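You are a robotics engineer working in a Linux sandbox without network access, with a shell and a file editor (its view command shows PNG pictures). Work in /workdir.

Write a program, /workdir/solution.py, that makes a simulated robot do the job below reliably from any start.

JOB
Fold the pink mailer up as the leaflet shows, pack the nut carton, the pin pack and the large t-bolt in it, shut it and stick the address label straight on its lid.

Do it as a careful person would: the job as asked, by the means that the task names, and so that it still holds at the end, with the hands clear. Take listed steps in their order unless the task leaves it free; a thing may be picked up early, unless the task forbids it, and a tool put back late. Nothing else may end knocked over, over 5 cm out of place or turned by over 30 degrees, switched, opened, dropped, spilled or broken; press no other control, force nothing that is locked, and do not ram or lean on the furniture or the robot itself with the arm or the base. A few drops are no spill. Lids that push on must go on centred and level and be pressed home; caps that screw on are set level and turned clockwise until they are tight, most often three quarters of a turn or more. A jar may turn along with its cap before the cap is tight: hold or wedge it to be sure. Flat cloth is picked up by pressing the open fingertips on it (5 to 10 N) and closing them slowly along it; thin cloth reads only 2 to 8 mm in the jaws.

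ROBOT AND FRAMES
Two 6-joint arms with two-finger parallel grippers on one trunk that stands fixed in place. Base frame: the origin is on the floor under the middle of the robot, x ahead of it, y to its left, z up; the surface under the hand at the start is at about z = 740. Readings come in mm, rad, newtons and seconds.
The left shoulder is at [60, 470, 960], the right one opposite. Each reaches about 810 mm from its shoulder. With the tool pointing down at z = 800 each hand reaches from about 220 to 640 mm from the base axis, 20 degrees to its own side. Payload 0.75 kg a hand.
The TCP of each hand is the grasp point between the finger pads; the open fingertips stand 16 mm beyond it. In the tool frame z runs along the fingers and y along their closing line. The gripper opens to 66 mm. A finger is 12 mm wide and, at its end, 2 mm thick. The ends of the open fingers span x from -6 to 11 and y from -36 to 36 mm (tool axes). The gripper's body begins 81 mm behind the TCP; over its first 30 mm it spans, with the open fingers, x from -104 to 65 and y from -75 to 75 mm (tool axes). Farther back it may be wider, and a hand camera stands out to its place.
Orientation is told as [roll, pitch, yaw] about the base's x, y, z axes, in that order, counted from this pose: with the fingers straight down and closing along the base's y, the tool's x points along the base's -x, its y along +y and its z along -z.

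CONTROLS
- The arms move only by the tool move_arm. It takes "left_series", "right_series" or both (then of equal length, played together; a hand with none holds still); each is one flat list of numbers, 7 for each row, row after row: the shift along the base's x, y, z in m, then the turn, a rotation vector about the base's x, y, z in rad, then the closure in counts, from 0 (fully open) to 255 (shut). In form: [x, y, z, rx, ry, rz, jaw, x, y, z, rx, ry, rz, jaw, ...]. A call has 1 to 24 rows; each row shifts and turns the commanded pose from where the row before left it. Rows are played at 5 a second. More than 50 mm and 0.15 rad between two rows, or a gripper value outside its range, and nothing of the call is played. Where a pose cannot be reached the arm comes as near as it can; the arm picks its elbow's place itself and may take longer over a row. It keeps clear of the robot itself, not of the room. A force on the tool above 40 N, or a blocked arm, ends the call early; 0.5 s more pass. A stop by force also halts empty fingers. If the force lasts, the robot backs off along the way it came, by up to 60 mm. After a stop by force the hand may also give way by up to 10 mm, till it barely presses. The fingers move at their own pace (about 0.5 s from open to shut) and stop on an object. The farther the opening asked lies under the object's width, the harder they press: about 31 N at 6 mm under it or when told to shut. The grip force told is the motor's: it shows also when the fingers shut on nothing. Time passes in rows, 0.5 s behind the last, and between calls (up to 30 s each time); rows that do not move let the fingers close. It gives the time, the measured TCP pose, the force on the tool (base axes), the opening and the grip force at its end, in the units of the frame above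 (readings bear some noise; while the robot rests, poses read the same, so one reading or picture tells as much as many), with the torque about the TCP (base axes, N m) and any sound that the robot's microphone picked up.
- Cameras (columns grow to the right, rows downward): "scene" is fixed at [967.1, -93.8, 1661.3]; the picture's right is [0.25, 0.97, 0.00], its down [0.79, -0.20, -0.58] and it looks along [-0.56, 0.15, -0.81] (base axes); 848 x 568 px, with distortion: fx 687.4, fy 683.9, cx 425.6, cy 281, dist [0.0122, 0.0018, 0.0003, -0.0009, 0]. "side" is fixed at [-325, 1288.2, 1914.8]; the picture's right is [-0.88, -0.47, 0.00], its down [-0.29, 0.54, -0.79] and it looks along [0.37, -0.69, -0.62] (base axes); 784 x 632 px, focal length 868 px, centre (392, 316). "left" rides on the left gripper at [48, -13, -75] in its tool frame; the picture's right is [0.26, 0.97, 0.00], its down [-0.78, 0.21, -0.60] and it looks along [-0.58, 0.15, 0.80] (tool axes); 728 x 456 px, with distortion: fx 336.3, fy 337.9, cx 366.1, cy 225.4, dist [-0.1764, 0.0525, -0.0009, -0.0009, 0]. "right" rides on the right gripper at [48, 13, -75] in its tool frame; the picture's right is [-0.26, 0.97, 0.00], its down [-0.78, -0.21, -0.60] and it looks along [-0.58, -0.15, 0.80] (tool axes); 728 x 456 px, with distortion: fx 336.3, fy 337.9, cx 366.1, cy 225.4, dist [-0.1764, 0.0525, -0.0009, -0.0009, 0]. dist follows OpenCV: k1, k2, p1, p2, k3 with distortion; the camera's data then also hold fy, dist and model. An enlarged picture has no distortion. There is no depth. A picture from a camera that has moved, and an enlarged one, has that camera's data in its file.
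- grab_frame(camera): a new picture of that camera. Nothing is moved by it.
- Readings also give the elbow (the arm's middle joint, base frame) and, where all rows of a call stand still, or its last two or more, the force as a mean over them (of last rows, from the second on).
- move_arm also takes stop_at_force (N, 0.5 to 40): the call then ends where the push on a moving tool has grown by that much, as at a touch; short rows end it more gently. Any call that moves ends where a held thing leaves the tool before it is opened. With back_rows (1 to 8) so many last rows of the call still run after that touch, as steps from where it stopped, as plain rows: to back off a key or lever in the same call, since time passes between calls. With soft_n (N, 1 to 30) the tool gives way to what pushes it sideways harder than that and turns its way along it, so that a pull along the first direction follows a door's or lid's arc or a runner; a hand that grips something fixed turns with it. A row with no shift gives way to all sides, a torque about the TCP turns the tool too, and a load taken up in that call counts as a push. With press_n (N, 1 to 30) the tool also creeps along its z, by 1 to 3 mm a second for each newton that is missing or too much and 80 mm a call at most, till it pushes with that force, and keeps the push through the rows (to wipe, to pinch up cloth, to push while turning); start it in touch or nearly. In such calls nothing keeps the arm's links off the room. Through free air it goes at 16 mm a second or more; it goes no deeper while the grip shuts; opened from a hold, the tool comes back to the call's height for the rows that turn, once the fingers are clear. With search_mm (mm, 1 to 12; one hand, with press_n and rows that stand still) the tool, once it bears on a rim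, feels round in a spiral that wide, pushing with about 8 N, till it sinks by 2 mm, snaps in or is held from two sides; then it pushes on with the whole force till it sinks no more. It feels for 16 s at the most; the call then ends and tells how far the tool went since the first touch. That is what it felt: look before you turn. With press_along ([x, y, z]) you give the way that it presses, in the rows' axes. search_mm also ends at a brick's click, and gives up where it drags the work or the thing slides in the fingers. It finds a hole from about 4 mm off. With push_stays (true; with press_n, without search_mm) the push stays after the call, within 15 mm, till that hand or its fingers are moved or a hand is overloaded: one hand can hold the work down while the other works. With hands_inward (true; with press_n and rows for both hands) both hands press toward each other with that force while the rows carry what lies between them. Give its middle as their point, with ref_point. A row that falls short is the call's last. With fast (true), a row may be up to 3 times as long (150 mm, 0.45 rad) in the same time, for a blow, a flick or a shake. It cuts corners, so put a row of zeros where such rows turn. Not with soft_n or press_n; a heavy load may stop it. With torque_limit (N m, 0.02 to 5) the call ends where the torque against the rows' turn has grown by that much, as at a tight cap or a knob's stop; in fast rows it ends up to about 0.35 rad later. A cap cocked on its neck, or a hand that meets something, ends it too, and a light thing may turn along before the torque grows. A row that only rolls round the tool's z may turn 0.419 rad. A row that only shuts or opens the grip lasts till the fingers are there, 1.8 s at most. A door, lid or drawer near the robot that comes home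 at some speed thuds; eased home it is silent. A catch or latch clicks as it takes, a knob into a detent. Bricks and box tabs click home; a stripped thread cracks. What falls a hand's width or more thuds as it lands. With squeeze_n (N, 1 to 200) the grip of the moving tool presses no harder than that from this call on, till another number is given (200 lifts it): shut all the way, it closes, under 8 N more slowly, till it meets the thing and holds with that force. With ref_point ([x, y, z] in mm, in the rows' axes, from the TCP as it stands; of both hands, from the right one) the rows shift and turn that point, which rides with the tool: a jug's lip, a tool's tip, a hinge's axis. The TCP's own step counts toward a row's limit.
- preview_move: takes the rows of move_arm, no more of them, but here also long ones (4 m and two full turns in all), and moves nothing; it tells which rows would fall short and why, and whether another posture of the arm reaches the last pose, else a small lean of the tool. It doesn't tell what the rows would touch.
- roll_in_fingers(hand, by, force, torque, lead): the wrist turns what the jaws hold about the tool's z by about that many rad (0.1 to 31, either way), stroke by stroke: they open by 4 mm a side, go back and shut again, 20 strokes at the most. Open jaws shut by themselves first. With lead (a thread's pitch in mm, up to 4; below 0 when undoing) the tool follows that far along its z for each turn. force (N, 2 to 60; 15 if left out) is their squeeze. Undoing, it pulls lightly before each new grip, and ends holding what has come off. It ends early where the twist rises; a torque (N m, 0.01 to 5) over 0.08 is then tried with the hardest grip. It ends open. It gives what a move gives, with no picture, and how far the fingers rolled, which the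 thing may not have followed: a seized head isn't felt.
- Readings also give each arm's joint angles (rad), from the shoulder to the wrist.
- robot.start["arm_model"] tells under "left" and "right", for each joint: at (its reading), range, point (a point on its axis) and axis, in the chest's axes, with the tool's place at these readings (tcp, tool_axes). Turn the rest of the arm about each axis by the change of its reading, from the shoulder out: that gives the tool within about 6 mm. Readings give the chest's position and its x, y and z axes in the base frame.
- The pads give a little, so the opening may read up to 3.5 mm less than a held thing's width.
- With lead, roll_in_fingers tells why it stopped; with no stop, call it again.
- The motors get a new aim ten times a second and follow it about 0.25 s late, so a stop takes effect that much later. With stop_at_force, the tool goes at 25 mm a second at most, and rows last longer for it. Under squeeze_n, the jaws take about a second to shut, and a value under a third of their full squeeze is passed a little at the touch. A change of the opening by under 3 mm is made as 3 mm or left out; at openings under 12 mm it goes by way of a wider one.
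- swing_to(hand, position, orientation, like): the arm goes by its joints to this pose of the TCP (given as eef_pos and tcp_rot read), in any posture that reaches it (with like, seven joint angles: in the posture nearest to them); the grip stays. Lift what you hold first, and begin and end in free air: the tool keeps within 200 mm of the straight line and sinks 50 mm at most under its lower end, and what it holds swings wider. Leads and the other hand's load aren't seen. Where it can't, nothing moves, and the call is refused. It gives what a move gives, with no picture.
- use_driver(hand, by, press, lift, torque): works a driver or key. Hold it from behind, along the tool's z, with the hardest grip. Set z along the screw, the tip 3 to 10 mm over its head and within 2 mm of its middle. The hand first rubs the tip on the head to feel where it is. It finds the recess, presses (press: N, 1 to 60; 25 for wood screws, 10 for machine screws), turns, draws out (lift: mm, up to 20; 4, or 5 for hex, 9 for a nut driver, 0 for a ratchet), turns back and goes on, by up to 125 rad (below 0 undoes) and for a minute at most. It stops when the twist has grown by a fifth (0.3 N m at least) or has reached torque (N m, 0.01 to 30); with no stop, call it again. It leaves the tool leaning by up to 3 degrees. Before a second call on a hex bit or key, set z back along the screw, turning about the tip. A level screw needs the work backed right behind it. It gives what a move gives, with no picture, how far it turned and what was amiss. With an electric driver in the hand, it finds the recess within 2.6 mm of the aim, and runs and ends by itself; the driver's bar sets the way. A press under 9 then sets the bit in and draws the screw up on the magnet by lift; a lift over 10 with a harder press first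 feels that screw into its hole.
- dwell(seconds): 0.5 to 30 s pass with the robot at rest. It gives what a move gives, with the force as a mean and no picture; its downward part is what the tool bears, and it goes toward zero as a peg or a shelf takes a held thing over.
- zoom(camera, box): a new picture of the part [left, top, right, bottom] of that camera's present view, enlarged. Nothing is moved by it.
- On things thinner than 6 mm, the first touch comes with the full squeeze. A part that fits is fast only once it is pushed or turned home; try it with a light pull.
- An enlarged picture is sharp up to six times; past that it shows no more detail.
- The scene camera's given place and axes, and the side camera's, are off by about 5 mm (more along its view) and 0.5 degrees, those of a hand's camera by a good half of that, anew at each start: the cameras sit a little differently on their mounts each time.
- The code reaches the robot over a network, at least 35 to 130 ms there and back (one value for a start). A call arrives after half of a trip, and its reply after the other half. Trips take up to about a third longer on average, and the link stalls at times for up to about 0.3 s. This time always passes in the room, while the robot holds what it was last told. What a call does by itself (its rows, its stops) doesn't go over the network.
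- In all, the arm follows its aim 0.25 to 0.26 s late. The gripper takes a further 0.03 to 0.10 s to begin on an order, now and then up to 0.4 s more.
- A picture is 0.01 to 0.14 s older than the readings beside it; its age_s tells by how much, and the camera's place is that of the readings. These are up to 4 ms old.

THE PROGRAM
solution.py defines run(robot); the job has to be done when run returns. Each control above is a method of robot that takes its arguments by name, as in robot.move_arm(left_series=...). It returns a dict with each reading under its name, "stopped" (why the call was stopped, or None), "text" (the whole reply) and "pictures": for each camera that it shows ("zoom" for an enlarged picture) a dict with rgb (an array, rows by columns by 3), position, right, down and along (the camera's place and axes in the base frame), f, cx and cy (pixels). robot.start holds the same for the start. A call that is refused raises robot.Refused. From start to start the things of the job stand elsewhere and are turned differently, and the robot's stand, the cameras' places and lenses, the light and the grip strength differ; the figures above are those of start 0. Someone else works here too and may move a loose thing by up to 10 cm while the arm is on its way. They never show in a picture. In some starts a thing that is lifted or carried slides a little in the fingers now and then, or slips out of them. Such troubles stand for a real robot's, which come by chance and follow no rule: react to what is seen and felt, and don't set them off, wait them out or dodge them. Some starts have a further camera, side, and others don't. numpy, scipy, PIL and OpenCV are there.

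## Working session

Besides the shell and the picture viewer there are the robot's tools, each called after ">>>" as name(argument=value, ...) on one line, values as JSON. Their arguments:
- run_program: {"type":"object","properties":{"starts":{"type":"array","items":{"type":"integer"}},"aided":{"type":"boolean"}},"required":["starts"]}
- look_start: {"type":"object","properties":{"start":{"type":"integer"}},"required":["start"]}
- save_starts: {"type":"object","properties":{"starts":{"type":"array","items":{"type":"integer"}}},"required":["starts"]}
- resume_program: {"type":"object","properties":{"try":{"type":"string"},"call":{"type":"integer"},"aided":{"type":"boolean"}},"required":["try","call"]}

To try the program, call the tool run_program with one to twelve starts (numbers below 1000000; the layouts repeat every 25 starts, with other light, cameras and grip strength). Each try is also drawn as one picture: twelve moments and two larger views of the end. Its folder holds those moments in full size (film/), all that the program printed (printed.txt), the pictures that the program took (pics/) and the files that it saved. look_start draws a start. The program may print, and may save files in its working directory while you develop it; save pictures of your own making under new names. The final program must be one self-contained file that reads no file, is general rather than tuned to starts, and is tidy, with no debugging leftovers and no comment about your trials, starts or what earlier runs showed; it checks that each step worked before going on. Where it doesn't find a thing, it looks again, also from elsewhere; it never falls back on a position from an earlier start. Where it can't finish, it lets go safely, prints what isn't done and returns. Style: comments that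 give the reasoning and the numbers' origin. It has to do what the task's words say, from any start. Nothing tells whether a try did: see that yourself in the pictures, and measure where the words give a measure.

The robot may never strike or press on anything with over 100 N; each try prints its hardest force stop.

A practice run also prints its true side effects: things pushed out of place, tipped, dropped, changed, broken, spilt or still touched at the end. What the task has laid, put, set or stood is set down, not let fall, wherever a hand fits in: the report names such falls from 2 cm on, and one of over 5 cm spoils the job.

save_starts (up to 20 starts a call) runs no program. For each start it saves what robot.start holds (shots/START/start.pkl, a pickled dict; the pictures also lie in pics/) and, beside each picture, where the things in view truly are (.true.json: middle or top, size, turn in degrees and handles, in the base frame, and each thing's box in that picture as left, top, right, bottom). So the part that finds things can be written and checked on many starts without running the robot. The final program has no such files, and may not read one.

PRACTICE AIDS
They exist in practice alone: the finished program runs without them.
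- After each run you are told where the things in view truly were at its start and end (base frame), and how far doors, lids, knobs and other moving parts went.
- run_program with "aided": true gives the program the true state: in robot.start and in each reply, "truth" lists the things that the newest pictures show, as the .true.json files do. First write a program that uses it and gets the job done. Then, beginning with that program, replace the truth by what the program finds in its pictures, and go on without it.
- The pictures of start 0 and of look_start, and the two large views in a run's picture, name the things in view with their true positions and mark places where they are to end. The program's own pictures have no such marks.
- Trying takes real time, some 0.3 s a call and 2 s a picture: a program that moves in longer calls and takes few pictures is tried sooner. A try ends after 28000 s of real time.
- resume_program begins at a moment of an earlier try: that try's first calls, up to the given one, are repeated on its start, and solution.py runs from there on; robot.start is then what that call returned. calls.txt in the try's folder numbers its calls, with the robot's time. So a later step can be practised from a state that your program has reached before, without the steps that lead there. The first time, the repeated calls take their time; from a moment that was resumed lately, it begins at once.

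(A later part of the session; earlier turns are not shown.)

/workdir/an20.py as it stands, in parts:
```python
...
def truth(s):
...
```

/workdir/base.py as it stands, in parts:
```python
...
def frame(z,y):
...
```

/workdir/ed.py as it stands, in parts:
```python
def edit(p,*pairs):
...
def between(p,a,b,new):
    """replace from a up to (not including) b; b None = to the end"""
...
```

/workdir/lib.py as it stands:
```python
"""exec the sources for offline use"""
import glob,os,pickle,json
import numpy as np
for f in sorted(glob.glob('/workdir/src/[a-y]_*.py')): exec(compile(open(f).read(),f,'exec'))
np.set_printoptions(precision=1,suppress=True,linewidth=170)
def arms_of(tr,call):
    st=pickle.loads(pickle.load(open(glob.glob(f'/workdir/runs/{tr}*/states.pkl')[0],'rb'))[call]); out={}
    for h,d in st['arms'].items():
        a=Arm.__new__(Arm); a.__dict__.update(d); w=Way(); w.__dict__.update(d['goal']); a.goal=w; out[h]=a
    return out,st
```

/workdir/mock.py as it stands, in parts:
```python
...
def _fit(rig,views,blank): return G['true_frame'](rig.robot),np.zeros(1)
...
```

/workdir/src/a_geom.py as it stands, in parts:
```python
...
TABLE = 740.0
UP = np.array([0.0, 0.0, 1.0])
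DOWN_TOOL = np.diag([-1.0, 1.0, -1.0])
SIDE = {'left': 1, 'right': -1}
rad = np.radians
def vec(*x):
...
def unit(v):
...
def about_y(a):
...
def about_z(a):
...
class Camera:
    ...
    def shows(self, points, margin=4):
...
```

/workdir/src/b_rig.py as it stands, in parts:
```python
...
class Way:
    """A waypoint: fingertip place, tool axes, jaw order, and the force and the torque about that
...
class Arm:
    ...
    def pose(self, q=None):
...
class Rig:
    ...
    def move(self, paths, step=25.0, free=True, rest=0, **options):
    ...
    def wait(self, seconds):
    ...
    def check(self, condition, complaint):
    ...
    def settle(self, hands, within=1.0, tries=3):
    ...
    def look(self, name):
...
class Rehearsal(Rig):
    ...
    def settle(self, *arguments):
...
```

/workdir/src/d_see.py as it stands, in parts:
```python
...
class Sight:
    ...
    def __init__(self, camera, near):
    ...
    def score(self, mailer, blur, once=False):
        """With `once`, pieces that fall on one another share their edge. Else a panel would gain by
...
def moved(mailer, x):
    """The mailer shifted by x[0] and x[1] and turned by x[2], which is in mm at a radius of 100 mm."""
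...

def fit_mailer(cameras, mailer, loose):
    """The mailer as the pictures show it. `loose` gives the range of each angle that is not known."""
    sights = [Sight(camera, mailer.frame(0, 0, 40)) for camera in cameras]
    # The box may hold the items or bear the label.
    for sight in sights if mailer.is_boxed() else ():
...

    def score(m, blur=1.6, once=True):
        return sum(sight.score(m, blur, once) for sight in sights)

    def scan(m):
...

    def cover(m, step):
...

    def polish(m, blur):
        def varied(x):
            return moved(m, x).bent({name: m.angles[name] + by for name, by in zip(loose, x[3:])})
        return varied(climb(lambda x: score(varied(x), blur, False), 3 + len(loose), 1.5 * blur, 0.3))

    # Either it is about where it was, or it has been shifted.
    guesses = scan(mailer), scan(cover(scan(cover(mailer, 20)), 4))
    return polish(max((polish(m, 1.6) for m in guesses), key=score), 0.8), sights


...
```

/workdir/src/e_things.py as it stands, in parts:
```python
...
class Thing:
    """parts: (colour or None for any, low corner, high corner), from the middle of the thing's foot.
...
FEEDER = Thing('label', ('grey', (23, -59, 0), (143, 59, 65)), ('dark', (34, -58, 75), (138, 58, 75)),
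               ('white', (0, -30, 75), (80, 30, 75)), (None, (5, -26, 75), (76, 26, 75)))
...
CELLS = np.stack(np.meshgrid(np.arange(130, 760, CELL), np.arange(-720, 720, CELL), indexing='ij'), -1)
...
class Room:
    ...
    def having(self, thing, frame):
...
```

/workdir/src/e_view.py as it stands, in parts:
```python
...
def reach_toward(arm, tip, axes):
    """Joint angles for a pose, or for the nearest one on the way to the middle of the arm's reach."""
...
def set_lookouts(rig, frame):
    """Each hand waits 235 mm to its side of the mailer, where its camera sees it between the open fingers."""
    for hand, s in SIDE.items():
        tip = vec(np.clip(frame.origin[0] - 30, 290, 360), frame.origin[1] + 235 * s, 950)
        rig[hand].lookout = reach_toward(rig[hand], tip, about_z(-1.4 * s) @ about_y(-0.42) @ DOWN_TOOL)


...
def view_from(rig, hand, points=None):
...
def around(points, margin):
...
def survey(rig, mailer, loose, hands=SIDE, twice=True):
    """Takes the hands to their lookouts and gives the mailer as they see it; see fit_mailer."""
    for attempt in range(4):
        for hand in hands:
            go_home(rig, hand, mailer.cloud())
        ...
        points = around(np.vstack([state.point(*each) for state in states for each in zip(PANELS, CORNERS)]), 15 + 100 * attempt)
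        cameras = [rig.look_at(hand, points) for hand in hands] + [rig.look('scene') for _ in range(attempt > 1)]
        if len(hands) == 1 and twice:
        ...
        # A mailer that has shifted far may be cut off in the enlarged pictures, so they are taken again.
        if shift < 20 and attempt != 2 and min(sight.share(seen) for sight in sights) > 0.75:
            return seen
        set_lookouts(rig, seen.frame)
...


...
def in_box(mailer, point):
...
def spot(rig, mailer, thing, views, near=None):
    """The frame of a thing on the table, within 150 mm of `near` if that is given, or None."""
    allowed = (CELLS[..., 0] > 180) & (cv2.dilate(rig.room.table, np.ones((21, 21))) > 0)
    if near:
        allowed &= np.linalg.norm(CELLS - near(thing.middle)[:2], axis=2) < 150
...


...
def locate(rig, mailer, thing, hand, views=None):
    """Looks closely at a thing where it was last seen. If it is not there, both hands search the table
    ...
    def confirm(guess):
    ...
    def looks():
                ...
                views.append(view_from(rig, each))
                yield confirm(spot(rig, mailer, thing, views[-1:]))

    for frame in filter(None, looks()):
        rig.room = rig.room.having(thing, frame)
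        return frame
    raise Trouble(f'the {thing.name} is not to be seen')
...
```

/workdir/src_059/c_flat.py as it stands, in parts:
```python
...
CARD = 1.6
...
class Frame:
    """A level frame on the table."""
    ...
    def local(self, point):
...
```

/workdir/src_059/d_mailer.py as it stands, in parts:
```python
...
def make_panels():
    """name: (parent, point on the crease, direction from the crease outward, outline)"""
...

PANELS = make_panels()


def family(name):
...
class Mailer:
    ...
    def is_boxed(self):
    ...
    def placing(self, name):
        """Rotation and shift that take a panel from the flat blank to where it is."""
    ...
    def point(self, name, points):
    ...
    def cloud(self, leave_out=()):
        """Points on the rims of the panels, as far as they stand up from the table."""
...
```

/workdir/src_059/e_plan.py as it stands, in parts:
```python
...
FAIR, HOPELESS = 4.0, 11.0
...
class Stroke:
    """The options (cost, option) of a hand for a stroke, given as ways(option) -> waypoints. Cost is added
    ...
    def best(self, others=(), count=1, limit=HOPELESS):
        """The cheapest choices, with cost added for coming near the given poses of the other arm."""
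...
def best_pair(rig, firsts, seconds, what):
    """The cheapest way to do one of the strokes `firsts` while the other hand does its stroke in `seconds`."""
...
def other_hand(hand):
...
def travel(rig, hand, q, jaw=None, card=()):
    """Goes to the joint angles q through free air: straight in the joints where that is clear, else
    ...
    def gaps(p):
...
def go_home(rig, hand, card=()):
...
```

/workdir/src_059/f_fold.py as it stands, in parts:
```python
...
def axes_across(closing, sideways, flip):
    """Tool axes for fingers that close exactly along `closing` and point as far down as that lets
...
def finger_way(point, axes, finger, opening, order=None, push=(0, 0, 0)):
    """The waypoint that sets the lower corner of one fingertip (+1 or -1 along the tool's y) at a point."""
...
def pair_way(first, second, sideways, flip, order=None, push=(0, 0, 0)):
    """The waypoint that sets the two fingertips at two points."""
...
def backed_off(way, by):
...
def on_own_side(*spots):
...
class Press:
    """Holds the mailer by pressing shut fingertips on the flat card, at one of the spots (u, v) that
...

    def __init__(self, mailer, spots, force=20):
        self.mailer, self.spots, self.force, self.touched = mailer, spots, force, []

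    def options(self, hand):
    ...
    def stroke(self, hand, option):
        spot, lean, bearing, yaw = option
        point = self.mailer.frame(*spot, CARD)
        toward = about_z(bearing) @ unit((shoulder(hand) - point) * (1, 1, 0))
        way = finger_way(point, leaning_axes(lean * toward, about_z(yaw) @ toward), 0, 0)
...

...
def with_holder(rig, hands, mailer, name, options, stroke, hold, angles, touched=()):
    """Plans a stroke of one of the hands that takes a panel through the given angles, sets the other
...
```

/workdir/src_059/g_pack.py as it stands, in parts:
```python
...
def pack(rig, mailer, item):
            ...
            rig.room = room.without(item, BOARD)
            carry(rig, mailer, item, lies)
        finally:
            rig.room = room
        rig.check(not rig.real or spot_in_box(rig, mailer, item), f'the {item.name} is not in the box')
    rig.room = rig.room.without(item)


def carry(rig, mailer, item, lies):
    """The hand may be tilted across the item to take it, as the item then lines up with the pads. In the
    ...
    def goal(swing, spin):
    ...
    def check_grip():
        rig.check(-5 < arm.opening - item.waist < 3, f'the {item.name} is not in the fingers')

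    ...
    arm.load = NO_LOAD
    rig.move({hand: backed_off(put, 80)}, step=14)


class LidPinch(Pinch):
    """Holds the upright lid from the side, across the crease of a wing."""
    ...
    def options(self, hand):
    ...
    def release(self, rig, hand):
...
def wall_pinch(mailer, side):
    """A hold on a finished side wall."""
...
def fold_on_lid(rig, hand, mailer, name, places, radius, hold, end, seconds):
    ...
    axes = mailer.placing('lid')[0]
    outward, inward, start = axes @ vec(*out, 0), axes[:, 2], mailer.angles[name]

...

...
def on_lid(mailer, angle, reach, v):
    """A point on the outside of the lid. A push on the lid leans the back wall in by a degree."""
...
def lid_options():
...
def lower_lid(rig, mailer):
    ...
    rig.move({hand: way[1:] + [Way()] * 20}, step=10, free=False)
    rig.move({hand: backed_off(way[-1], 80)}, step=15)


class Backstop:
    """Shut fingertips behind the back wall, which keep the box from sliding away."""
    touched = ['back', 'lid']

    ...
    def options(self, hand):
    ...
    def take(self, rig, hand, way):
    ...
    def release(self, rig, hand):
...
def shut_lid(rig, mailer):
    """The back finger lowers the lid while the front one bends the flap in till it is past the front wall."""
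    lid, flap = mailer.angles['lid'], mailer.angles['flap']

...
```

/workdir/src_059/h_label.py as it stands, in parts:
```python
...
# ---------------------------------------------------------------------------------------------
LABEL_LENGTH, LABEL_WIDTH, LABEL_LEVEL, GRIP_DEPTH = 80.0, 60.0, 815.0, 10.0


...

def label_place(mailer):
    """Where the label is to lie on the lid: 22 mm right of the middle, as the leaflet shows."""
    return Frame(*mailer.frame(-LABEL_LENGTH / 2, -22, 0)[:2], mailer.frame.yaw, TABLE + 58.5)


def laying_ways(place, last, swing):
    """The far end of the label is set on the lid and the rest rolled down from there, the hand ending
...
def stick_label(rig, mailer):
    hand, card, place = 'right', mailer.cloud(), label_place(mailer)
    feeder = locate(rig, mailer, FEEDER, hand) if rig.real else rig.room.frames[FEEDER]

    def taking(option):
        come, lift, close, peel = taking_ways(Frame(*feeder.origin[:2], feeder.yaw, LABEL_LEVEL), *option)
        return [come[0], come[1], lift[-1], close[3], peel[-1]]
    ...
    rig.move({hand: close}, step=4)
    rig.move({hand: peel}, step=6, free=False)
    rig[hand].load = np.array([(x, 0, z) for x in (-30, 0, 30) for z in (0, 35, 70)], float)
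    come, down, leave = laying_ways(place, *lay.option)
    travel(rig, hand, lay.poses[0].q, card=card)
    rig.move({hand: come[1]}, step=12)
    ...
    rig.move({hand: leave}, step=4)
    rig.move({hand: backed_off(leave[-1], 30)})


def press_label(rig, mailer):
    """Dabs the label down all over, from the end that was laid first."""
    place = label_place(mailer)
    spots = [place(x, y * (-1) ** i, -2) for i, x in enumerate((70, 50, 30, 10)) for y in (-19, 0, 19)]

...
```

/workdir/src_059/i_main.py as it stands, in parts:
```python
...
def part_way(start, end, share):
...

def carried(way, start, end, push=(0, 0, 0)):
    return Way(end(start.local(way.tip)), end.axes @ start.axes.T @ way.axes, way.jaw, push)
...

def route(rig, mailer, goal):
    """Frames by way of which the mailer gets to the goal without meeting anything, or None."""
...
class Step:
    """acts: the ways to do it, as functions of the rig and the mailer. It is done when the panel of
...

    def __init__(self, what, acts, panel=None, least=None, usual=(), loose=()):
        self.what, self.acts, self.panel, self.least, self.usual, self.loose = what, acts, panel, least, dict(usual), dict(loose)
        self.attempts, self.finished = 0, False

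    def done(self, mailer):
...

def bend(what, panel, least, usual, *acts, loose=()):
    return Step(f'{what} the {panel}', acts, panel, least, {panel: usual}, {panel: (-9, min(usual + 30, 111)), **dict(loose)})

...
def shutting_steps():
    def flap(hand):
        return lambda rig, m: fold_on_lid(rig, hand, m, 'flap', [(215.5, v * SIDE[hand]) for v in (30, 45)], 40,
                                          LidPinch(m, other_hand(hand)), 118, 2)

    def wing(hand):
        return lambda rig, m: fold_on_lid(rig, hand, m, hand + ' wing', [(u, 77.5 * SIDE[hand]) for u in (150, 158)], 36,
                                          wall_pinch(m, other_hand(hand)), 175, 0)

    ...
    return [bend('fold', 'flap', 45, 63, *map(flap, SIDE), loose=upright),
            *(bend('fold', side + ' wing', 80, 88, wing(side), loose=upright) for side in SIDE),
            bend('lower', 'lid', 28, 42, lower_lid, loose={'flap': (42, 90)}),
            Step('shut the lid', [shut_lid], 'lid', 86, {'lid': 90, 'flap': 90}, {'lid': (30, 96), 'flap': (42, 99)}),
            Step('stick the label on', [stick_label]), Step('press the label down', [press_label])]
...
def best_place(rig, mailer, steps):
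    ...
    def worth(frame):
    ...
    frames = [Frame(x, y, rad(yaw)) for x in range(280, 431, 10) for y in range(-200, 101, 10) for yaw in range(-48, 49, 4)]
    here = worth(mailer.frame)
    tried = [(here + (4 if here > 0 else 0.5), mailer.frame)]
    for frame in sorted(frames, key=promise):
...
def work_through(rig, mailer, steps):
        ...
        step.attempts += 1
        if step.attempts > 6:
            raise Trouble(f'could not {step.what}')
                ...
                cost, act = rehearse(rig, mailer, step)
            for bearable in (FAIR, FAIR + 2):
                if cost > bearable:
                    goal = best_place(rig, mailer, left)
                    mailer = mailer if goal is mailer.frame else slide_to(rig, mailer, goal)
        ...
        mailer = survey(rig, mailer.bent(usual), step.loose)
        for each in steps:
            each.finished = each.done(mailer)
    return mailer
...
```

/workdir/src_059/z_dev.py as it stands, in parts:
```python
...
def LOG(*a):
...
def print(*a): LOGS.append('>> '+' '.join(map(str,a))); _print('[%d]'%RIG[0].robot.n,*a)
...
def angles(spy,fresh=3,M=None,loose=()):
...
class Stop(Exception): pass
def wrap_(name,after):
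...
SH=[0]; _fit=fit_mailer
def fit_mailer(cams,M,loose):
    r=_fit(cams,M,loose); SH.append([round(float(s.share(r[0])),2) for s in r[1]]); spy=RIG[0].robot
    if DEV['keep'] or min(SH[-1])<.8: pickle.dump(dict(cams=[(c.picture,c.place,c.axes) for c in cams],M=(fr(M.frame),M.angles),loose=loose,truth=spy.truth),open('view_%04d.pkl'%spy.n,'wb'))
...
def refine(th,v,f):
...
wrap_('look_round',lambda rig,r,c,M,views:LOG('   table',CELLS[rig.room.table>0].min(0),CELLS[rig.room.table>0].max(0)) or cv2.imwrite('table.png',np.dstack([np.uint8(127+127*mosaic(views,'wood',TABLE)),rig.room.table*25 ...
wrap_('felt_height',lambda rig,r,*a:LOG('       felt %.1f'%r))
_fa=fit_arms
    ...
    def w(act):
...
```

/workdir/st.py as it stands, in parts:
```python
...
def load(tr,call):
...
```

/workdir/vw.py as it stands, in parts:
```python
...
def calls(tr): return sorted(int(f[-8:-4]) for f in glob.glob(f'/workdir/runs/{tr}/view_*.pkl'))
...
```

```bash
cd /workdir; ls runs/059_start9/ | grep stick; rm -f v/a.png; python montage.py v/a.png 4 420 $(ls runs/059_start9/s_*stick_label*.jpg); ls runs/059_start9 | grep view_ | tail -3; cat st.py; cat vw.py
```

```text
s_0827_stick_label_scene.jpg
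s_0828_stick_label_right.jpg
s_0832_stick_label_scene.jpg
s_0833_stick_label_right.jpg
s_0835_stick_label_scene.jpg
s_0836_stick_label_right.jpg
s_0838_stick_label_scene.jpg
s_0839_stick_label_right.jpg
s_0844_stick_label_scene.jpg
s_0845_stick_label_right.jpg
s_0849_stick_label_scene.jpg
s_0850_stick_label_right.jpg
s_0852_stick_label_scene.jpg
s_0853_stick_label_right.jpg
s_0855_stick_label_scene.jpg
s_0856_stick_label_right.jpg
view_0822.pkl
view_0861.pkl
view_0879.pkl
"""load a saved state offline: rig,M=load('052_start1',164)"""
from feas import *
def load(tr,call):
    st=pickle.loads(pickle.load(open(glob.glob(f'/workdir/runs/{tr}*/states.pkl')[0],'rb'))[call]); rig=Rig(Robot())
    for h,d in st['arms'].items():
        for k,v in d.items():
            if k=='goal': w=Way(); w.__dict__.update(v); v=w
            setattr(rig[h],k,v)
    T={t.name:t for t in(BOARD,FEEDER,*ITEMS)}
    rig.room=Room({T[n]:Frame(*f) for n,f in st['frames'].items()},np.unpackbits(st['clutter']).reshape(CELLS.shape[:2]),np.unpackbits(st['table']).reshape(CELLS.shape[:2]) if 'table' in st else np.uint8(CELLS[...,0]>st['edge']))
    return rig,Mailer(Frame(*st['M'][0]),st['M'][1])
ALL=lambda:creasing_steps()+forming_steps()+packing_steps()+shutting_steps()
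def why(rig,M,what,act=0,n=6,limit=60):
    _b=Stroke.best; N=[0]
    def best(s,others=(),count=1,lim=HOPELESS,**k):
        r=_b(s,others,count,k.get('limit',lim))
        if N[0]<n:
            N[0]+=1; lib.HOPELESS=limit; s.known={}; b=_b(s,others,2,limit); lib.HOPELESS=HOPELESS
            if not b: print(s.hand,'no reach',len(s.options))
            for c in b:
                P=c.poses; I=lambda x:np.array(x).astype(int)
                print(s.hand,'pair' if others else 'solo',np.round(np.hstack(c.option),2).tolist(),'%.1f'%c.cost,'q4 %.2f q2 %.2f q3 %.1f q5 %.2f'%(min(p.q[4] for p in P),min(p.q[2] for p in P),max(abs(p.q[3]) for p in P),max(abs(p.q[5]) for p in P)),'tab',int(min(p.points[36:,2].min() for p in P)-TABLE),'room',I([p.gap_to(rig.room.points) for p in P]).min(),'card',I([p.gap_to(s.card) for p in P]).min(),'arm',I([min([p.gap_to_arm(x) for x in others] or [50]) for p in P]).min(),'bel',int(min(believed_gap(s.hand,p.q) for p in P)))
        return r
    Stroke.best=best; r=Rehearsal(rig,M.frame,HOPELESS)
    try: [s for s in ALL() if s.what==what][0].acts[act](r,M); print('cost',r.cost)
    except Trouble as e:
        import traceback; print(e,[f.name+':%d'%f.lineno for f in traceback.extract_tb(e.__traceback__)][1:])
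    Stroke.best=_b
"""stored survey views: vw.py TRY CALL [CALL..] draws them with the fit"""
from lib import *
import sys,time
TN={'front':'front wall','back':'back wall','lid':'lid','flap':'tuck flap'}
for _s in SIDE: TN.update({_s+' front ear':_s+' front ear',_s+' back ear':_s+' back ear',_s+' outer':_s+' outer wall',_s+' top':_s+' wall top',_s+' inner':_s+' inner wall',_s+' wing':_s+' lid wing'})
def fingers(c):
    # zooms keep the axes of the camera; the hand is told by the side on which the tool's x is level
    best=None
    for g in (1,-1):
        m=np.column_stack([unit((.26*g,.97,0)),unit((-.78,.21*g,-.6)),unit((-.58,.15*g,.8))]); R=c.axes@np.linalg.inv(m)
        if best is None or abs(R[2,1])<best[0]: best=abs(R[2,1]),Way(c.place+R@(TIP-vec(48,-13*g,-75)),R,OPEN)
    c.picture['fingers']=finger_solids(best[1])
def view(tr,call):
    D=pickle.load(open(f'/workdir/runs/{tr}/view_{int(call):04d}.pkl','rb')); T=D['truth']
    cams=[Camera(*c) for c in D['cams']]; [fingers(c) for c in cams if 'fingers' not in c.picture and c.place[2]<1400]; M=Mailer(Frame(*D['M'][0]),D['M'][1]); m=T['pink mailer']
    true=Mailer(Frame(*m['centre'][:2],rad(m['yaw']+90)),{k:(T[TN[k]]['now'] if TN.get(k) in T else 0) for k in PANELS})
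    return cams,M,D['loose'],true
def calls(tr): return sorted(int(f[-8:-4]) for f in glob.glob(f'/workdir/runs/{tr}/view_*.pkl'))
def draw(s,M):
    im=s.camera.rgb[...,::-1].copy()
    for n,c in zip(PANELS,CORNERS): cv2.polylines(im,[s.camera.project(M.point(n,c)).clip(-3000,3000).astype(np.int32)],True,(0,255,0),1)
    p=cv2.resize(np.uint8(127+127*s.pink),im.shape[1::-1]); return cv2.resize(np.hstack([im,np.dstack([p]*3)]),(820,257))
def pose(M): return '(%d %d %d)'%(*M.frame.origin[:2],np.degrees(M.frame.yaw))
if __name__=='__main__':
    ims=[]
    for a in sys.argv[1:]:
        tr,c=a.split(':'); cams,M,loose,T=view(tr,calls(tr)[int(c)] if c[0]=='-' else c); F,S=fit_mailer(cams,M,loose)
        print(a,'from',pose(M),'fit',pose(F),'true',pose(T),{k:(int(F.angles[k]),int(T.angles[k])) for k in PANELS if k in loose or abs(F.angles[k]-T.angles[k])>8},[round(float(s.share(F)),2) for s in S])
        ims.append(np.hstack([draw(s,F) for s in S[:2]]))
    cv2.imwrite('v/a.png',np.vstack(ims))
```

View /workdir/v/a.png

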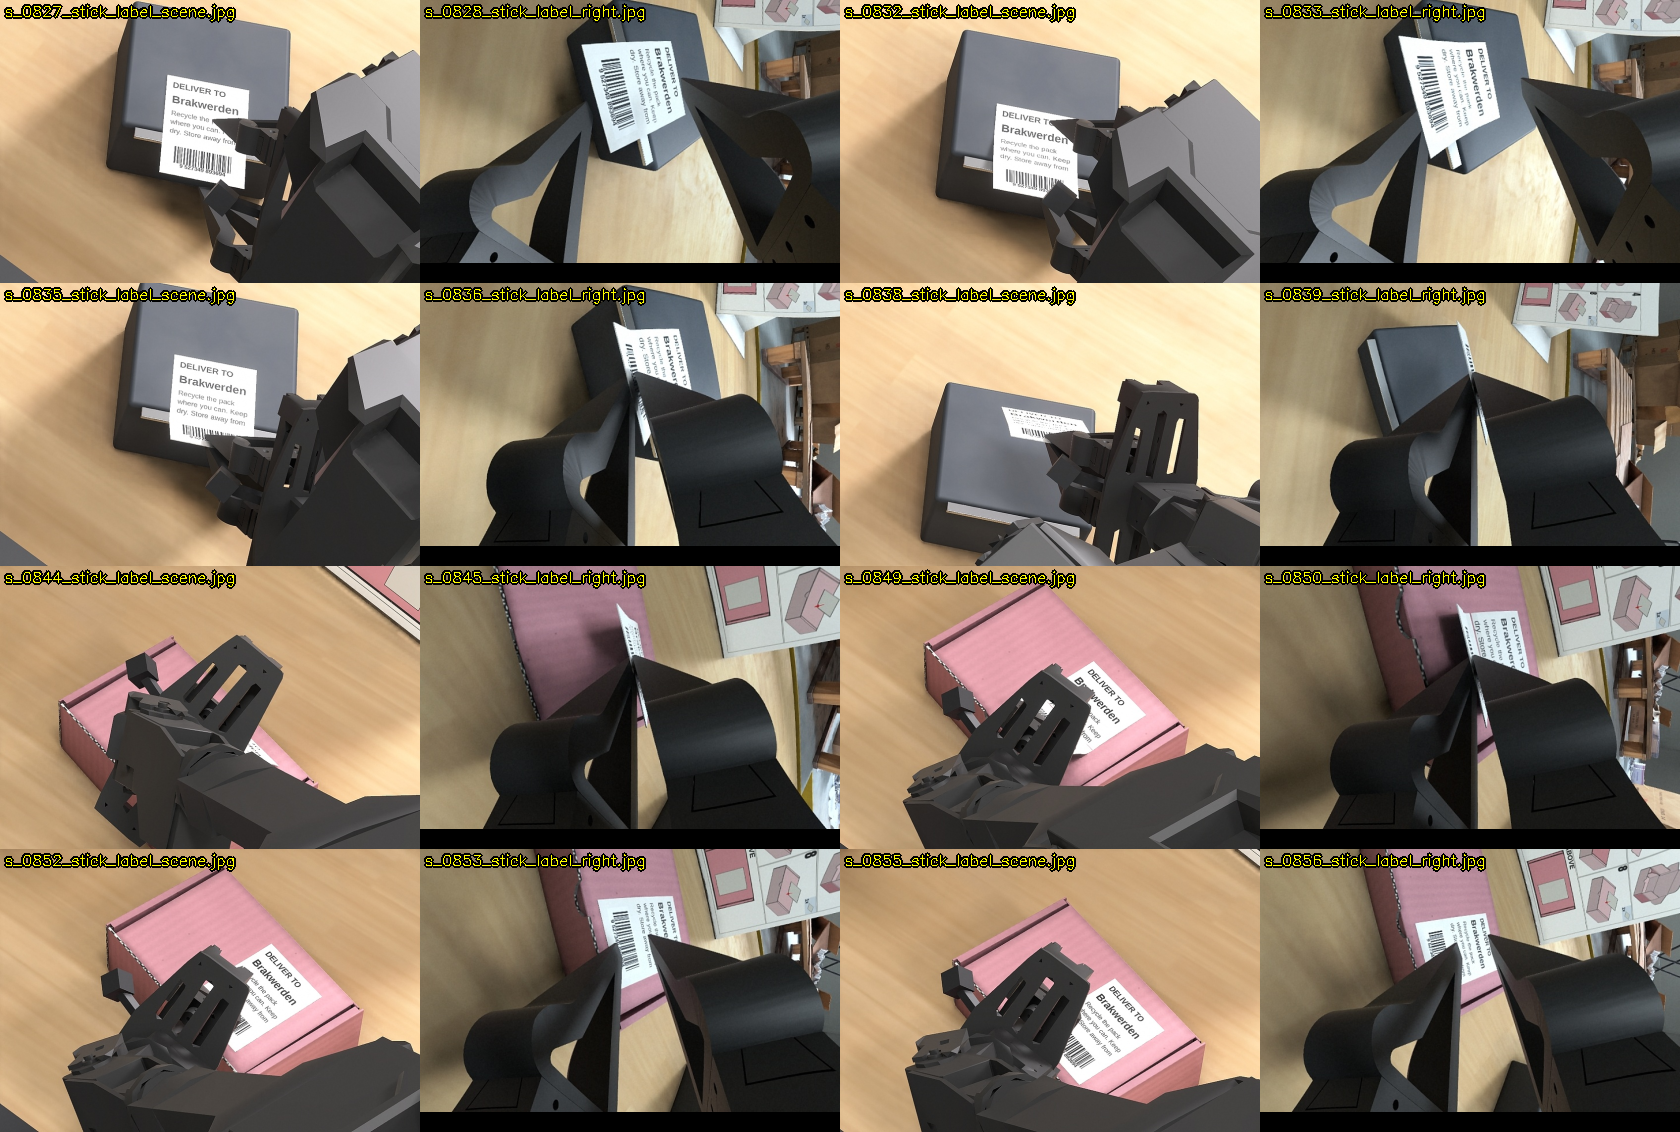

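```bash
cd /workdir; cat ed.py build.sh; cat lib.py | head -30; python - <<'E'
import pickle
T=pickle.load(open('/workdir/runs/059_start9/truth.pkl','rb'))
for k in T:
    if 'label' in k or k=='pink mailer': print(k,T[k])
E
```

```text
def edit(p,*pairs):
    p='/workdir/src/'+p; s=open(p).read()
    for a,b in pairs:
        assert s.count(a)==1,(p,a,s.count(a)); s=s.replace(a,b)
    open(p,'w').write(s)
def between(p,a,b,new):
    """replace from a up to (not including) b; b None = to the end"""
    p='/workdir/src/'+p; s=open(p).read(); i=s.index(a); j=len(s) if b is None else s.index(b,i)
    open(p,'w').write(s[:i]+new+s[j:])
#!/bin/bash
# build.sh 'python code setting DEV' [TRY CALL]
cd /workdir; cat src/[a-y]_*.py src/z_dev.py > solution.py
if [ -n "$3" ]; then python3 -c "
import base64,sys,pickle,glob,zlib
S=pickle.load(open(glob.glob('runs/$2*/states.pkl')[0],'rb'))
if $3 not in S: print('have',sorted(S),file=sys.stderr)
print('import base64,zlib\nSTATE=pickle.loads(zlib.decompress(base64.b64decode(%r)))'%base64.b64encode(zlib.compress(S[$3])))" >> solution.py
else echo "STATE=None" >> solution.py; fi
echo "$1" >> solution.py; python3 -m py_compile solution.py; python3 -m pyflakes solution.py 2>/dev/null | grep -i "undefined"
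"""exec the sources for offline use"""
import glob,os,pickle,json
import numpy as np
for f in sorted(glob.glob('/workdir/src/[a-y]_*.py')): exec(compile(open(f).read(),f,'exec'))
np.set_printoptions(precision=1,suppress=True,linewidth=170)
def arms_of(tr,call):
    st=pickle.loads(pickle.load(open(glob.glob(f'/workdir/runs/{tr}*/states.pkl')[0],'rb'))[call]); out={}
    for h,d in st['arms'].items():
        a=Arm.__new__(Arm); a.__dict__.update(d); w=Way(); w.__dict__.update(d['goal']); a.goal=w; out[h]=a
    return out,st
pink mailer {'name': 'pink mailer', 'centre': [390.0, -20.0, 741.0], 'size': [171.0, 107.0, 2.0], 'yaw': -105.0, 'tilt': 0, 'foot_top_z': [740.0, 742.0], 'call': 879}
address label {'name': 'address label', 'centre': [379.0, -49.0, 798.0], 'size': [60.0, 80.0, 0.0], 'yaw': -105.0, 'tilt': 2, 'foot_top_z': [796.0, 800.0], 'call': 879}
label feeder {'name': 'label feeder', 'centre': [397.0, -354.0, 777.0], 'size': [120.0, 118.0, 75.0], 'yaw': -63.0, 'tilt': 0, 'foot_top_z': [740.0, 815.0], 'call': 879}
```

```bash
cd /workdir
grep -h "lower_lid" runs/059_start*/log.txt | sed 's/.* op //' | sort | uniq -c; for s in 1 9 11; do grep "stick_label" runs/059_start$s/log.txt | sed 's/true.*t0//; s/front.* r dP/dP/' | cut -c1-120; done
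python - <<'E'
from vw import *
for s in (1,9,11):
    T=pickle.load(open(f'/workdir/runs/059_start{s}/truth.pkl','rb')); m=T['pink mailer']; l=T['address label']
    F=Frame(*m['centre'][:2],rad(m['yaw']+90)); print(s,F.local(np.array(l['centre'])),l['yaw']-m['yaw'],T['label feeder']['yaw']+90, calls(f'059_start{s}')[-2:])
E
grep -n "class Frame" -A22 src/c_flat.py; ls runs/059_start10/pics | grep -c . ; ls runs/059_start10/pics | tail -30 | tr '\n' ' '
```

```text
     33 0.0
 799     stick_label 2342  dP [-3.2  3.6 -1. ] F [2. 2. 3.] op 50.0
 804     stick_label 2344  dP [ 4.6 -2.8  4.4] F [-2. -1. -7.] op 50.0
 807     stick_label 2345  dP [1.  1.8 1.7] F [-1.  1.  8.] op 2.9
 810     stick_label 2346  dP [ 0.7 -3.   0. ] F [-1.  1. -4.] op 0.4
 816     stick_label 2350  dP [ 0.1 -3.6 -5.2] F [0. 1. 2.] op 0.4
 821     stick_label 2352  dP [ 2.6 -3.4  3.8] F [-2. -4.  9.] op 0.4
 824     stick_label 2354  dP [-2.6 -0.9 -5.8] F [-0.  3. -3.] op 15.5
 827     stick_label 2355  dP [-0.5  3.3 -2. ] F [-0. -1. -3.] op 15.5
 828     stick_label 2342  lw=100 r dP [-1.9 -0.8  1.3] F [0. 0. 2.] op 50.5
 833     stick_label 2344  lw=100 r dP [ 3.  -2.6  3.5] F [-1. -1. -5.] op 50.5
 836     stick_label 2345  lw=100 r dP [-0.8  4.2  2.7] F [1. 1. 9.] op 2.6
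 839     stick_label 2346  dP [ 0.  -1.5 -0.4] F [ 0.  2. -4.] op 0.3
 845     stick_label 2350  dP [-2.3 -2.6 -8.9] F [-1. -1.  2.] op 0.3
 850     stick_label 2352  dP [ 1.3 -4.8  3.1] F [-3. -7.  8.] op 0.3
 853     stick_label 2354  dP [-1.4 -4.9 -4.4] F [ 2.  5. -5.] op 16.5
 856     stick_label 2355  dP [0.1 1.8 1. ] F [ 1. -1. -5.] op 16.5
 644     stick_label 2342  r dP [-0.7 -1.1  1.6] F [0. 1. 3.] op 49.9
 649     stick_label 2344  r dP [1.9 5.4 3.7] F [-1. -1. -4.] op 49.9
 652     stick_label 2345  r dP [-0.1 -5.6  0.6] F [-1. -0.  8.] op 2.7
 655     stick_label 2346  r dP [1.3 3.4 0.2] F [ 1. -0. -5.] op 0.0
 659     stick_label 2350  dP [-1.5 -1.2 -6.4] F [1. 0. 3.] op 0.0
 664     stick_label 2352  dP [ 2.7 -2.5  4.6] F [-0. -1.  7.] op 0.0
 667     stick_label 2354  dP [-0.6  2.2 -0.2] F [ 1. -1. -4.] op 15.6
 670     stick_label 2355  dP [-2.9  2.5  0. ] F [-0.  0. -4.] op 15.6
1 [ -4.1 -24.7  58. ] 0.0 29.0 [831, 849]
9 [ -3.1 -30.9  58. ] 0.0 27.0 [861, 879]
11 [ -7.4 -19.8  58. ] 2.0 -27.0 [674, 692]
31:class Frame:
32-    """A level frame on the table."""
33-
34-    def __init__(self, x, y, yaw, z=TABLE):
35-        self.origin, self.yaw, self.axes = vec(x, y, z), yaw, about_z(yaw)
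36-
37-    def __call__(self, *point):
38-        return self.origin + np.asarray(point[0] if len(point) == 1 else point, float) @ self.axes.T
39-
40-    def way(self, *direction):
41-        return np.asarray(direction[0] if len(direction) == 1 else direction, float) @ self.axes.T
42-
43-    def local(self, point):
44-        return (np.asarray(point, float) - self.origin) @ self.axes
45-
46-
47-def pinkness(rgb):
48-    f = cv2.GaussianBlur(rgb.astype(np.float32), (0, 0), 0.8)
49-    r, g, b = f[..., 0], f[..., 1], f[..., 2]
50-    return 3 * (b - g + 0.25 * (r - g)) / (r + g + b + 40), f.mean(2)
51-
52-
53-def find_edges(camera, pink, light, points, outward, reach):
212
595_zoom.json 595_zoom.png 597_zoom.json 597_zoom.png 600_zoom.json 600_zoom.png 603_left.json 603_left.png 605_zoom.json 605_zoom.png 607_zoom.json 607_zoom.png 608_zoom.json 608_zoom.png 609_zoom.json 609_zoom.png 610_zoom.json 610_zoom.png 611_zoom.json 611_zoom.png 612_zoom.json 612_zoom.png 613_zoom.json 613_zoom.png 614_zoom.json 614_zoom.png 615_zoom.json 615_zoom.png 617_zoom.json 617_zoom.png 
```

```bash
cd /workdir; python - <<'E'
from ed import *
# ---- survey / spot / locate
edit('e_view.py',
("""        tip = vec(np.clip(frame.origin[0] - 30, 290, 360), frame.origin[1] + 235 * s, 950)
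        rig[hand].lookout = reach_toward(rig[hand], tip, about_z(-1.4 * s) @ about_y(-0.42) @ DOWN_TOOL)""",
"""        tip = vec(np.clip(frame.origin[0] - 30, 290, 360), frame.origin[1] + 235 * s, 950)
        yaw = np.clip(np.arctan2(235, frame.origin[0] + 10 - tip[0]), 1.35, 1.6)
        rig[hand].lookout = reach_toward(rig[hand], tip, about_z(-yaw * s) @ about_y(-0.42) @ DOWN_TOOL)"""),
("    for attempt in range(4):\n        for hand in hands:", "    for attempt, wanted in enumerate((0.75, 0.7, 0.65, 0.55, 0.45)):\n        for hand in hands:"),
(" + [rig.look('scene') for _ in range(attempt > 1)]", ""),
("fit_mailer(cameras, mailer, loose)\n", "fit_mailer(cameras, mailer, loose, lost=attempt > 0)\n"),
("        if shift < 20 and attempt != 2 and min(sight.share(seen) for sight in sights) > 0.75:\n",
 "        shares = [sight.share(seen) for sight in sights]\n        if shift < 20 and np.mean(shares) > wanted and min(shares) > wanted - 0.2:\n"),
("    allowed = (CELLS[..., 0] > 180) & (cv2.dilate(rig.room.table, np.ones((21, 21))) > 0)\n",
 "    allowed = (np.abs(CELLS[..., 0] - 410) < 230) & (cv2.dilate(rig.room.table, np.ones((21, 21))) > 0) & (rig.room.gaps[1] > 25)\n"),
("""                yield confirm(spot(rig, mailer, thing, views[-1:]))
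""","""                yield confirm(spot(rig, mailer, thing, views[-1:]))
        # An item that was felt in the fingers down to the box's floor, and is nowhere else, is in the box.
        if last and in_box(mailer, last.origin):
            yield last
"""))
edit('d_see.py',
("def fit_mailer(cameras, mailer, loose):","def fit_mailer(cameras, mailer, loose, lost=False):"),
("""        return sum(sight.score(m, blur, once) for sight in sights)
""","""        # A panel that is hidden is taken to be where it is expected.
        return sum(sight.score(m, blur, once) for sight in sights) - 0.08 * sum(abs(m.angles[k] - mailer.angles[k]) for k in loose)
"""),
("{name: m.angles[name] + by for name, by in zip(loose, x[3:])})","{name: np.clip(m.angles[name] + by, *loose[name]) for name, by in zip(loose, x[3:])})"),
("""    guesses = scan(mailer), scan(cover(scan(cover(mailer, 20)), 4))
""","""    starts = [mailer] + [moved(mailer, vec(0, 0, by)) for by in (-45, 45) if lost]
    guesses = [scan(mailer)] + [scan(cover(scan(cover(m, 20)), 4)) for m in starts]
"""))
# ---- slide
edit('f_fold.py',
("""    def __init__(self, mailer, spots, force=20):
        self.mailer, self.spots, self.force, self.touched = mailer, spots, force, []
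""","""    def __init__(self, mailer, spots, force=20, height=CARD):
        self.mailer, self.spots, self.force, self.height = mailer, spots, force, height
        self.touched = [] if height == CARD else list(PANELS)[1:]
"""),
("self.mailer.frame(*spot, CARD)\n        toward","self.mailer.frame(*spot, self.height)\n        toward"))
between('i_main.py','def carried(','def route(','''def carried(way, start, end, jaw=None, push=(0, 0, 0)):
    return Way(end(start.local(way.tip)), end.axes @ start.axes.T @ way.axes, jaw, push)


def slide(rig, mailer, goal):
    """Two hands slide the flat card or the shut box by pressing on it, as fingers cling to it better
    than the table does (0.4 of the load). One hand takes the open box by a side wall."""
    start, shut = mailer.frame, mailer.angles['lid'] > 80
    pinched = mailer.is_boxed() and not shut
    spots = on_own_side((5, 115), (-25, 120), (20, 60), *([(165, 55), (80, 55)] if mailer.angles['back'] < 3 else []))
    press = Press(mailer, on_own_side((0, 66), (25, 66), (-25, 66)), 8, BOX_TOP) if shut else Press(mailer, spots, 10)
    holds = {hand: wall_pinch(mailer, hand) if pinched else press for hand in SIDE}

    def ways(hand, option):
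        way = holds[hand].stroke(hand, option)
        return way + [carried(w, start, goal, w.jaw) for w in (way[-1], way[0])]

    strokes = {hand: Stroke(rig, hand, hold.options(hand), functools.partial(ways, hand), mailer.cloud(hold.touched))
               for hand, hold in holds.items()}
    if pinched:
        grips = dict(sorted(((hand, plan) for hand in SIDE for plan in strokes[hand].best()), key=lambda each: each[1].cost)[:1])
    else:
        grips = dict(zip(SIDE, best_pair(rig, [strokes['left']], strokes, 'mailer')[1:]))
    rig.check(grips, 'the hands cannot get at the box')
    paths = {}
    for hand, plan in grips.items():
        way = plan.poses[-3].way
        travel(rig, hand, plan.poses[0].q, way.jaw, mailer.cloud())
        holds[hand].take(rig, hand, way)
        push = (0, 0, 0) if pinched else press.force * (0.4 * unit(carried(way, start, goal).tip - way.tip + 1e-6) - UP)
        paths[hand] = [carried(way, start, part_way(start, goal, share), None, push) for share in np.linspace(0, 1, 7)]
    rig.move(paths, step=7, free=False, rest=2)
    for hand in grips:
        holds[hand].release(rig, hand)
    set_lookouts(rig, goal)


''')
edit('d_mailer.py',("PANELS = make_panels()\n","PANELS = make_panels()\nBOX_TOP = 58.5\n"))
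edit('i_main.py',
("""    def __init__(self, what, acts, panel=None, least=None, usual=(), loose=()):
        self.what, self.acts, self.panel, self.least, self.usual, self.loose = what, acts, panel, least, dict(usual), dict(loose)
        self.attempts, self.finished = 0, False
""","""    def __init__(self, what, acts, panel=None, least=None, usual=(), loose=(), blame=()):
        self.what, self.acts, self.panel, self.least = what, acts, panel, least
        self.usual, self.loose, self.blame = dict(usual), dict(loose), dict(blame)
        self.attempts, self.finished, self.bearable = 0, False, FAIR
"""),
("""def bend(what, panel, least, usual, *acts, loose=()):
    return Step(f'{what} the {panel}', acts, panel, least, {panel: usual}, {panel: (-9, min(usual + 30, 111)), **dict(loose)})""",
"""def bend(what, panel, least, usual, *acts, loose=(), blame=()):
    return Step(f'{what} the {panel}', acts, panel, least, {panel: usual}, {panel: (-9, min(usual + 30, 111)), **dict(loose)}, blame)"""),
("LidPinch(m, other_hand(hand)), 118, 2)","LidPinch(m, other_hand(hand)), 115, 2)"),
("wall_pinch(m, other_hand(hand)), 175, 0)","wall_pinch(m, other_hand(hand)), 175, 3.5)"),
("side + ' wing', 80, 88, wing(side)","side + ' wing', 85, 97, wing(side)"),
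("lower_lid, loose={'flap': (42, 90)})","lower_lid, blame={side + ' wing': 80 for side in SIDE})"),
("'flap': (42, 99)}","'flap': (48, 99)}"),
("    here = worth(mailer.frame)\n","    # With the lid half down, the hands have nothing to slide the box by.\n    if 27 < mailer.angles['lid'] <= 80:\n        return mailer.frame\n    here = worth(mailer.frame)\n"),
("step.attempts > 6","step.attempts > 8"),
("""            for bearable in (FAIR, FAIR + 2):
                if cost > bearable:
""","""            for _ in range(2):
                if cost > step.bearable:
                    step.bearable += 2 * (cost < np.inf or step.attempts > 1)
"""),
("""        for each in steps:
            each.finished""","""        if not step.done(mailer):
            mailer = mailer.bent(step.blame)
        for each in steps:
            each.finished"""))
# ---- pack / lid
edit('g_pack.py',
("""            carry(rig, mailer, item, lies)
        finally:
            rig.room = room
""","""            room = room.having(item, carry(rig, mailer, item, lies))
        finally:
            rig.room = room
"""),
("""        rig.check(-5 < arm.opening - item.waist < 3, f'the {item.name} is not in the fingers')""",
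"""        rig.check(9 < arm.opening < item.waist + 4, f'the {item.name} is not in the fingers')"""),
("""    rig.move({hand: backed_off(put, 80)}, step=14)

""","""    rig.move({hand: backed_off(put, 80)}, step=14)
    return goal(plan.option[0], plan.option[2])

"""),
("outward, inward, start = axes @ vec(*out, 0), axes[:, 2], mailer.angles[name]","outward, inward, start = axes @ vec(*out, 0), axes[:, 2], min(mailer.angles[name], 0)"),
("""    rig.move({hand: backed_off(way[-1], 80)}, step=15)

""","""    rig.move({hand: backed_off(way[-1], 80)}, step=15)
    # The box cannot be slid from here on, so there has to be room for shutting it, too.
    if not rig.real:
        shut_lid(rig, mailer.bent({'lid': 42}))

"""))
between('g_pack.py',"    lid, flap = mailer.angles['lid'], mailer.angles['flap']",None,'''    lid = mailer.angles['lid']

    def ways(option):
        v, (sideways, flip) = option

        def pressing(angle, reach, tilt, opening, push):
            closing = mailer.frame.way(np.cos(rad(tilt)), 0, np.sin(rad(tilt)))
            return finger_way(on_lid(mailer, angle, reach, v), axes_across(closing, sideways, flip), flip, opening,
                              push=-push * UP)

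        def tucking(angle, bend, reach, radius, inward, down):
            bent = mailer.bent({'back': 91, 'lid': angle, 'flap': bend})
            return pair_way(on_lid(mailer, angle, reach, v), bent.point('flap', (215.5 + radius, v, 0)), sideways, flip,
                            push=inward * bent.placing('flap')[0][:, 2] - down * UP)

        high = min(lid + 2, 50)
        tuck = [tucking(*at) for at in ((lid, 48, 80, 35, 0, 0), (high, 85, 76, 38, 1.5, 0), (high, 105, 73, 38, 2.7, 0),
                                        (high + 4, 124, 70, 37, 3, 0.5), (60, 123, 70, 35, 3, 2), (68, 116, 69, 30, 2.5, 3),
                                        (74, 108, 70, 25, 2, 3))]
        press = [pressing(*at) for at in ((75, 72, 15, 52, 2), (80, 79, 8, 66, 2), (85, 86, 3, 66, 1), (89, 90, 2, 66, 1),
                                          (89, 90, 2, 66, 8))]
        # A lid stays as low as 70 degrees only with its flap in the box. It then only needs pressing home.
        return [pressing(lid - 4, 90, 3, 66, 0)] if lid > 70 else tuck, press[2 * (lid > 70):]

    def stroke(option):
        tuck, press = ways(option)
        return [backed_off(tuck[0], 45), *tuck[::3], press[-1], backed_off(press[-1], 40)]

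    hold = Backstop(mailer)
    hand, option = with_holder(rig, SIDE, mailer, 'lid', lid_options(), stroke, hold, (lid, 90), list(PANELS)[1:])
    tuck, press = ways(option)
    rig.move({hand: backed_off(tuck[0], 8)}, step=15, squeeze_n=8)
    rig.settle([hand], 1.5, 2)
    rig.move({hand: tuck}, step=10, free=False)
    rig.move({hand: press}, step=8, free=False)
    rig.wait(5)
    rig.move({hand: backed_off(press[-2], 40)}, step=8)
    hold.release(rig, other_hand(hand))
''')
# ---- label
edit('h_label.py',
("LABEL_LENGTH, LABEL_WIDTH, LABEL_LEVEL, GRIP_DEPTH = 80.0, 60.0, 815.0, 10.0\n",
 "LABEL_LENGTH, LABEL_LEVEL, GRIP_DEPTH = 80.0, 815.0, 10.0\nLABEL = Thing('stuck label', ('grey', (0, -30, 0), (LABEL_LENGTH, 30, 0)))\n"),
("""def label_place(mailer):
    \"\"\"Where the label is to lie on the lid: 22 mm right of the middle, as the leaflet shows.\"\"\"
    return Frame(*mailer.frame(-LABEL_LENGTH / 2, -22, 0)[:2], mailer.frame.yaw, TABLE + 58.5)
""","""def label_place(mailer, du=0.0, dv=0.0):
    \"\"\"Where the label is to lie on the lid: 22 mm right of the middle, as the leaflet shows.\"\"\"
    return Frame(*mailer.frame(du - LABEL_LENGTH / 2, dv - 22, 0)[:2], mailer.frame.yaw, TABLE + BOX_TOP)


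def label_on_lid(rig, mailer):
    \"\"\"The frame of the label as the hands see it on the lid from their lookouts, or None.\"\"\"
    place, views = label_place(mailer), []
    for hand in SIDE:
        go_home(rig, hand, mailer.cloud())
        if rig.real:
            views.append(view_from(rig, hand, around(place(LABEL.rims), 40)))
    seen, share = refine(LABEL, views, place)
    return seen if share > 0.3 else None
"""),
("""    hand, card, place = 'right', mailer.cloud(), label_place(mailer)
    feeder = locate(rig, mailer, FEEDER, hand) if rig.real else rig.room.frames[FEEDER]
""","""    hand, card, place = 'right', mailer.cloud(), label_place(mailer)
    if label_on_lid(rig, mailer):
        return
    feeder = locate(rig, mailer, FEEDER, hand) if rig.real else rig.room.frames[FEEDER]
"""),
("""    rig.move({hand: peel}, step=6, free=False)
""","""    aside = feeder.way(0, 1, 0) @ (rig[hand].pose()[0] - rig[hand].goal.tip)
    rig.move({hand: peel}, step=6, free=False)
"""),
("""    come, down, leave = laying_ways(place, *lay.option)
""","""    # Trailing its aim, the hand lays the label 5 mm short and 2 mm to the right.
    come, down, leave = laying_ways(label_place(mailer, 5, 2 + aside), *lay.option)
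"""),
("""    rig.move({hand: backed_off(leave[-1], 30)})
""","""    rig.move({hand: backed_off(leave[-1], 30)})
    rig.check(label_on_lid(rig, mailer), 'the label is not on the lid')
"""),
("""    place = label_place(mailer)
    spots =""","""    place = label_on_lid(rig, mailer) or label_place(mailer)
    spots ="""))
edit('z_dev.py',("def fit_mailer(cams,M,loose):\n    r=_fit(cams,M,loose);","def fit_mailer(cams,M,loose,**k):\n    r=_fit(cams,M,loose,**k);"),
("wrap_('felt_height'","wrap_('label_on_lid',lambda rig,F,c,M:LOG('      label',F and (M.frame.local(F(40,0,0)),round(np.degrees(F.yaw-M.frame.yaw),1))))\nwrap_('felt_height'"))
E
grep -n "def work_through" -A32 src/i_main.py
```

```text
194:def work_through(rig, mailer, steps):
195-    """Does the first step that is not done, looks at the result, and so on till all are done."""
196-    cost = np.inf
197-    while left := [step for step in steps if not step.done(mailer)]:
198-        step, usual = left[0], {}
199-        step.attempts += 1
200-        if step.attempts > 8:
201-            raise Trouble(f'could not {step.what}')
202-        try:
203-            if cost < np.inf:
204-                cost, act = rehearse(rig, mailer, step)
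205-            for _ in range(2):
206-                if cost > step.bearable:
207-                    step.bearable += 2 * (cost < np.inf or step.attempts > 1)
208-                    goal = best_place(rig, mailer, left)
209-                    mailer = mailer if goal is mailer.frame else slide_to(rig, mailer, goal)
210-                    cost, act = rehearse(rig, mailer, step)
211-            rig.check(act, 'there is no room for the hands')
212-            act(rig, mailer)
213-            step.finished, usual = True, step.usual
214-        except Trouble as trouble:
215-            print(f'{step.what}: {trouble}')
216-            withdraw(rig)
217-        mailer = survey(rig, mailer.bent(usual), step.loose)
218-        if not step.done(mailer):
219-            mailer = mailer.bent(step.blame)
220-        for each in steps:
221-            each.finished = each.done(mailer)
222-    return mailer
223-
224-
225-def run(robot):
226-    rig, stages = Rig(robot), [creasing_steps(), forming_steps(), packing_steps(), shutting_steps()]
```

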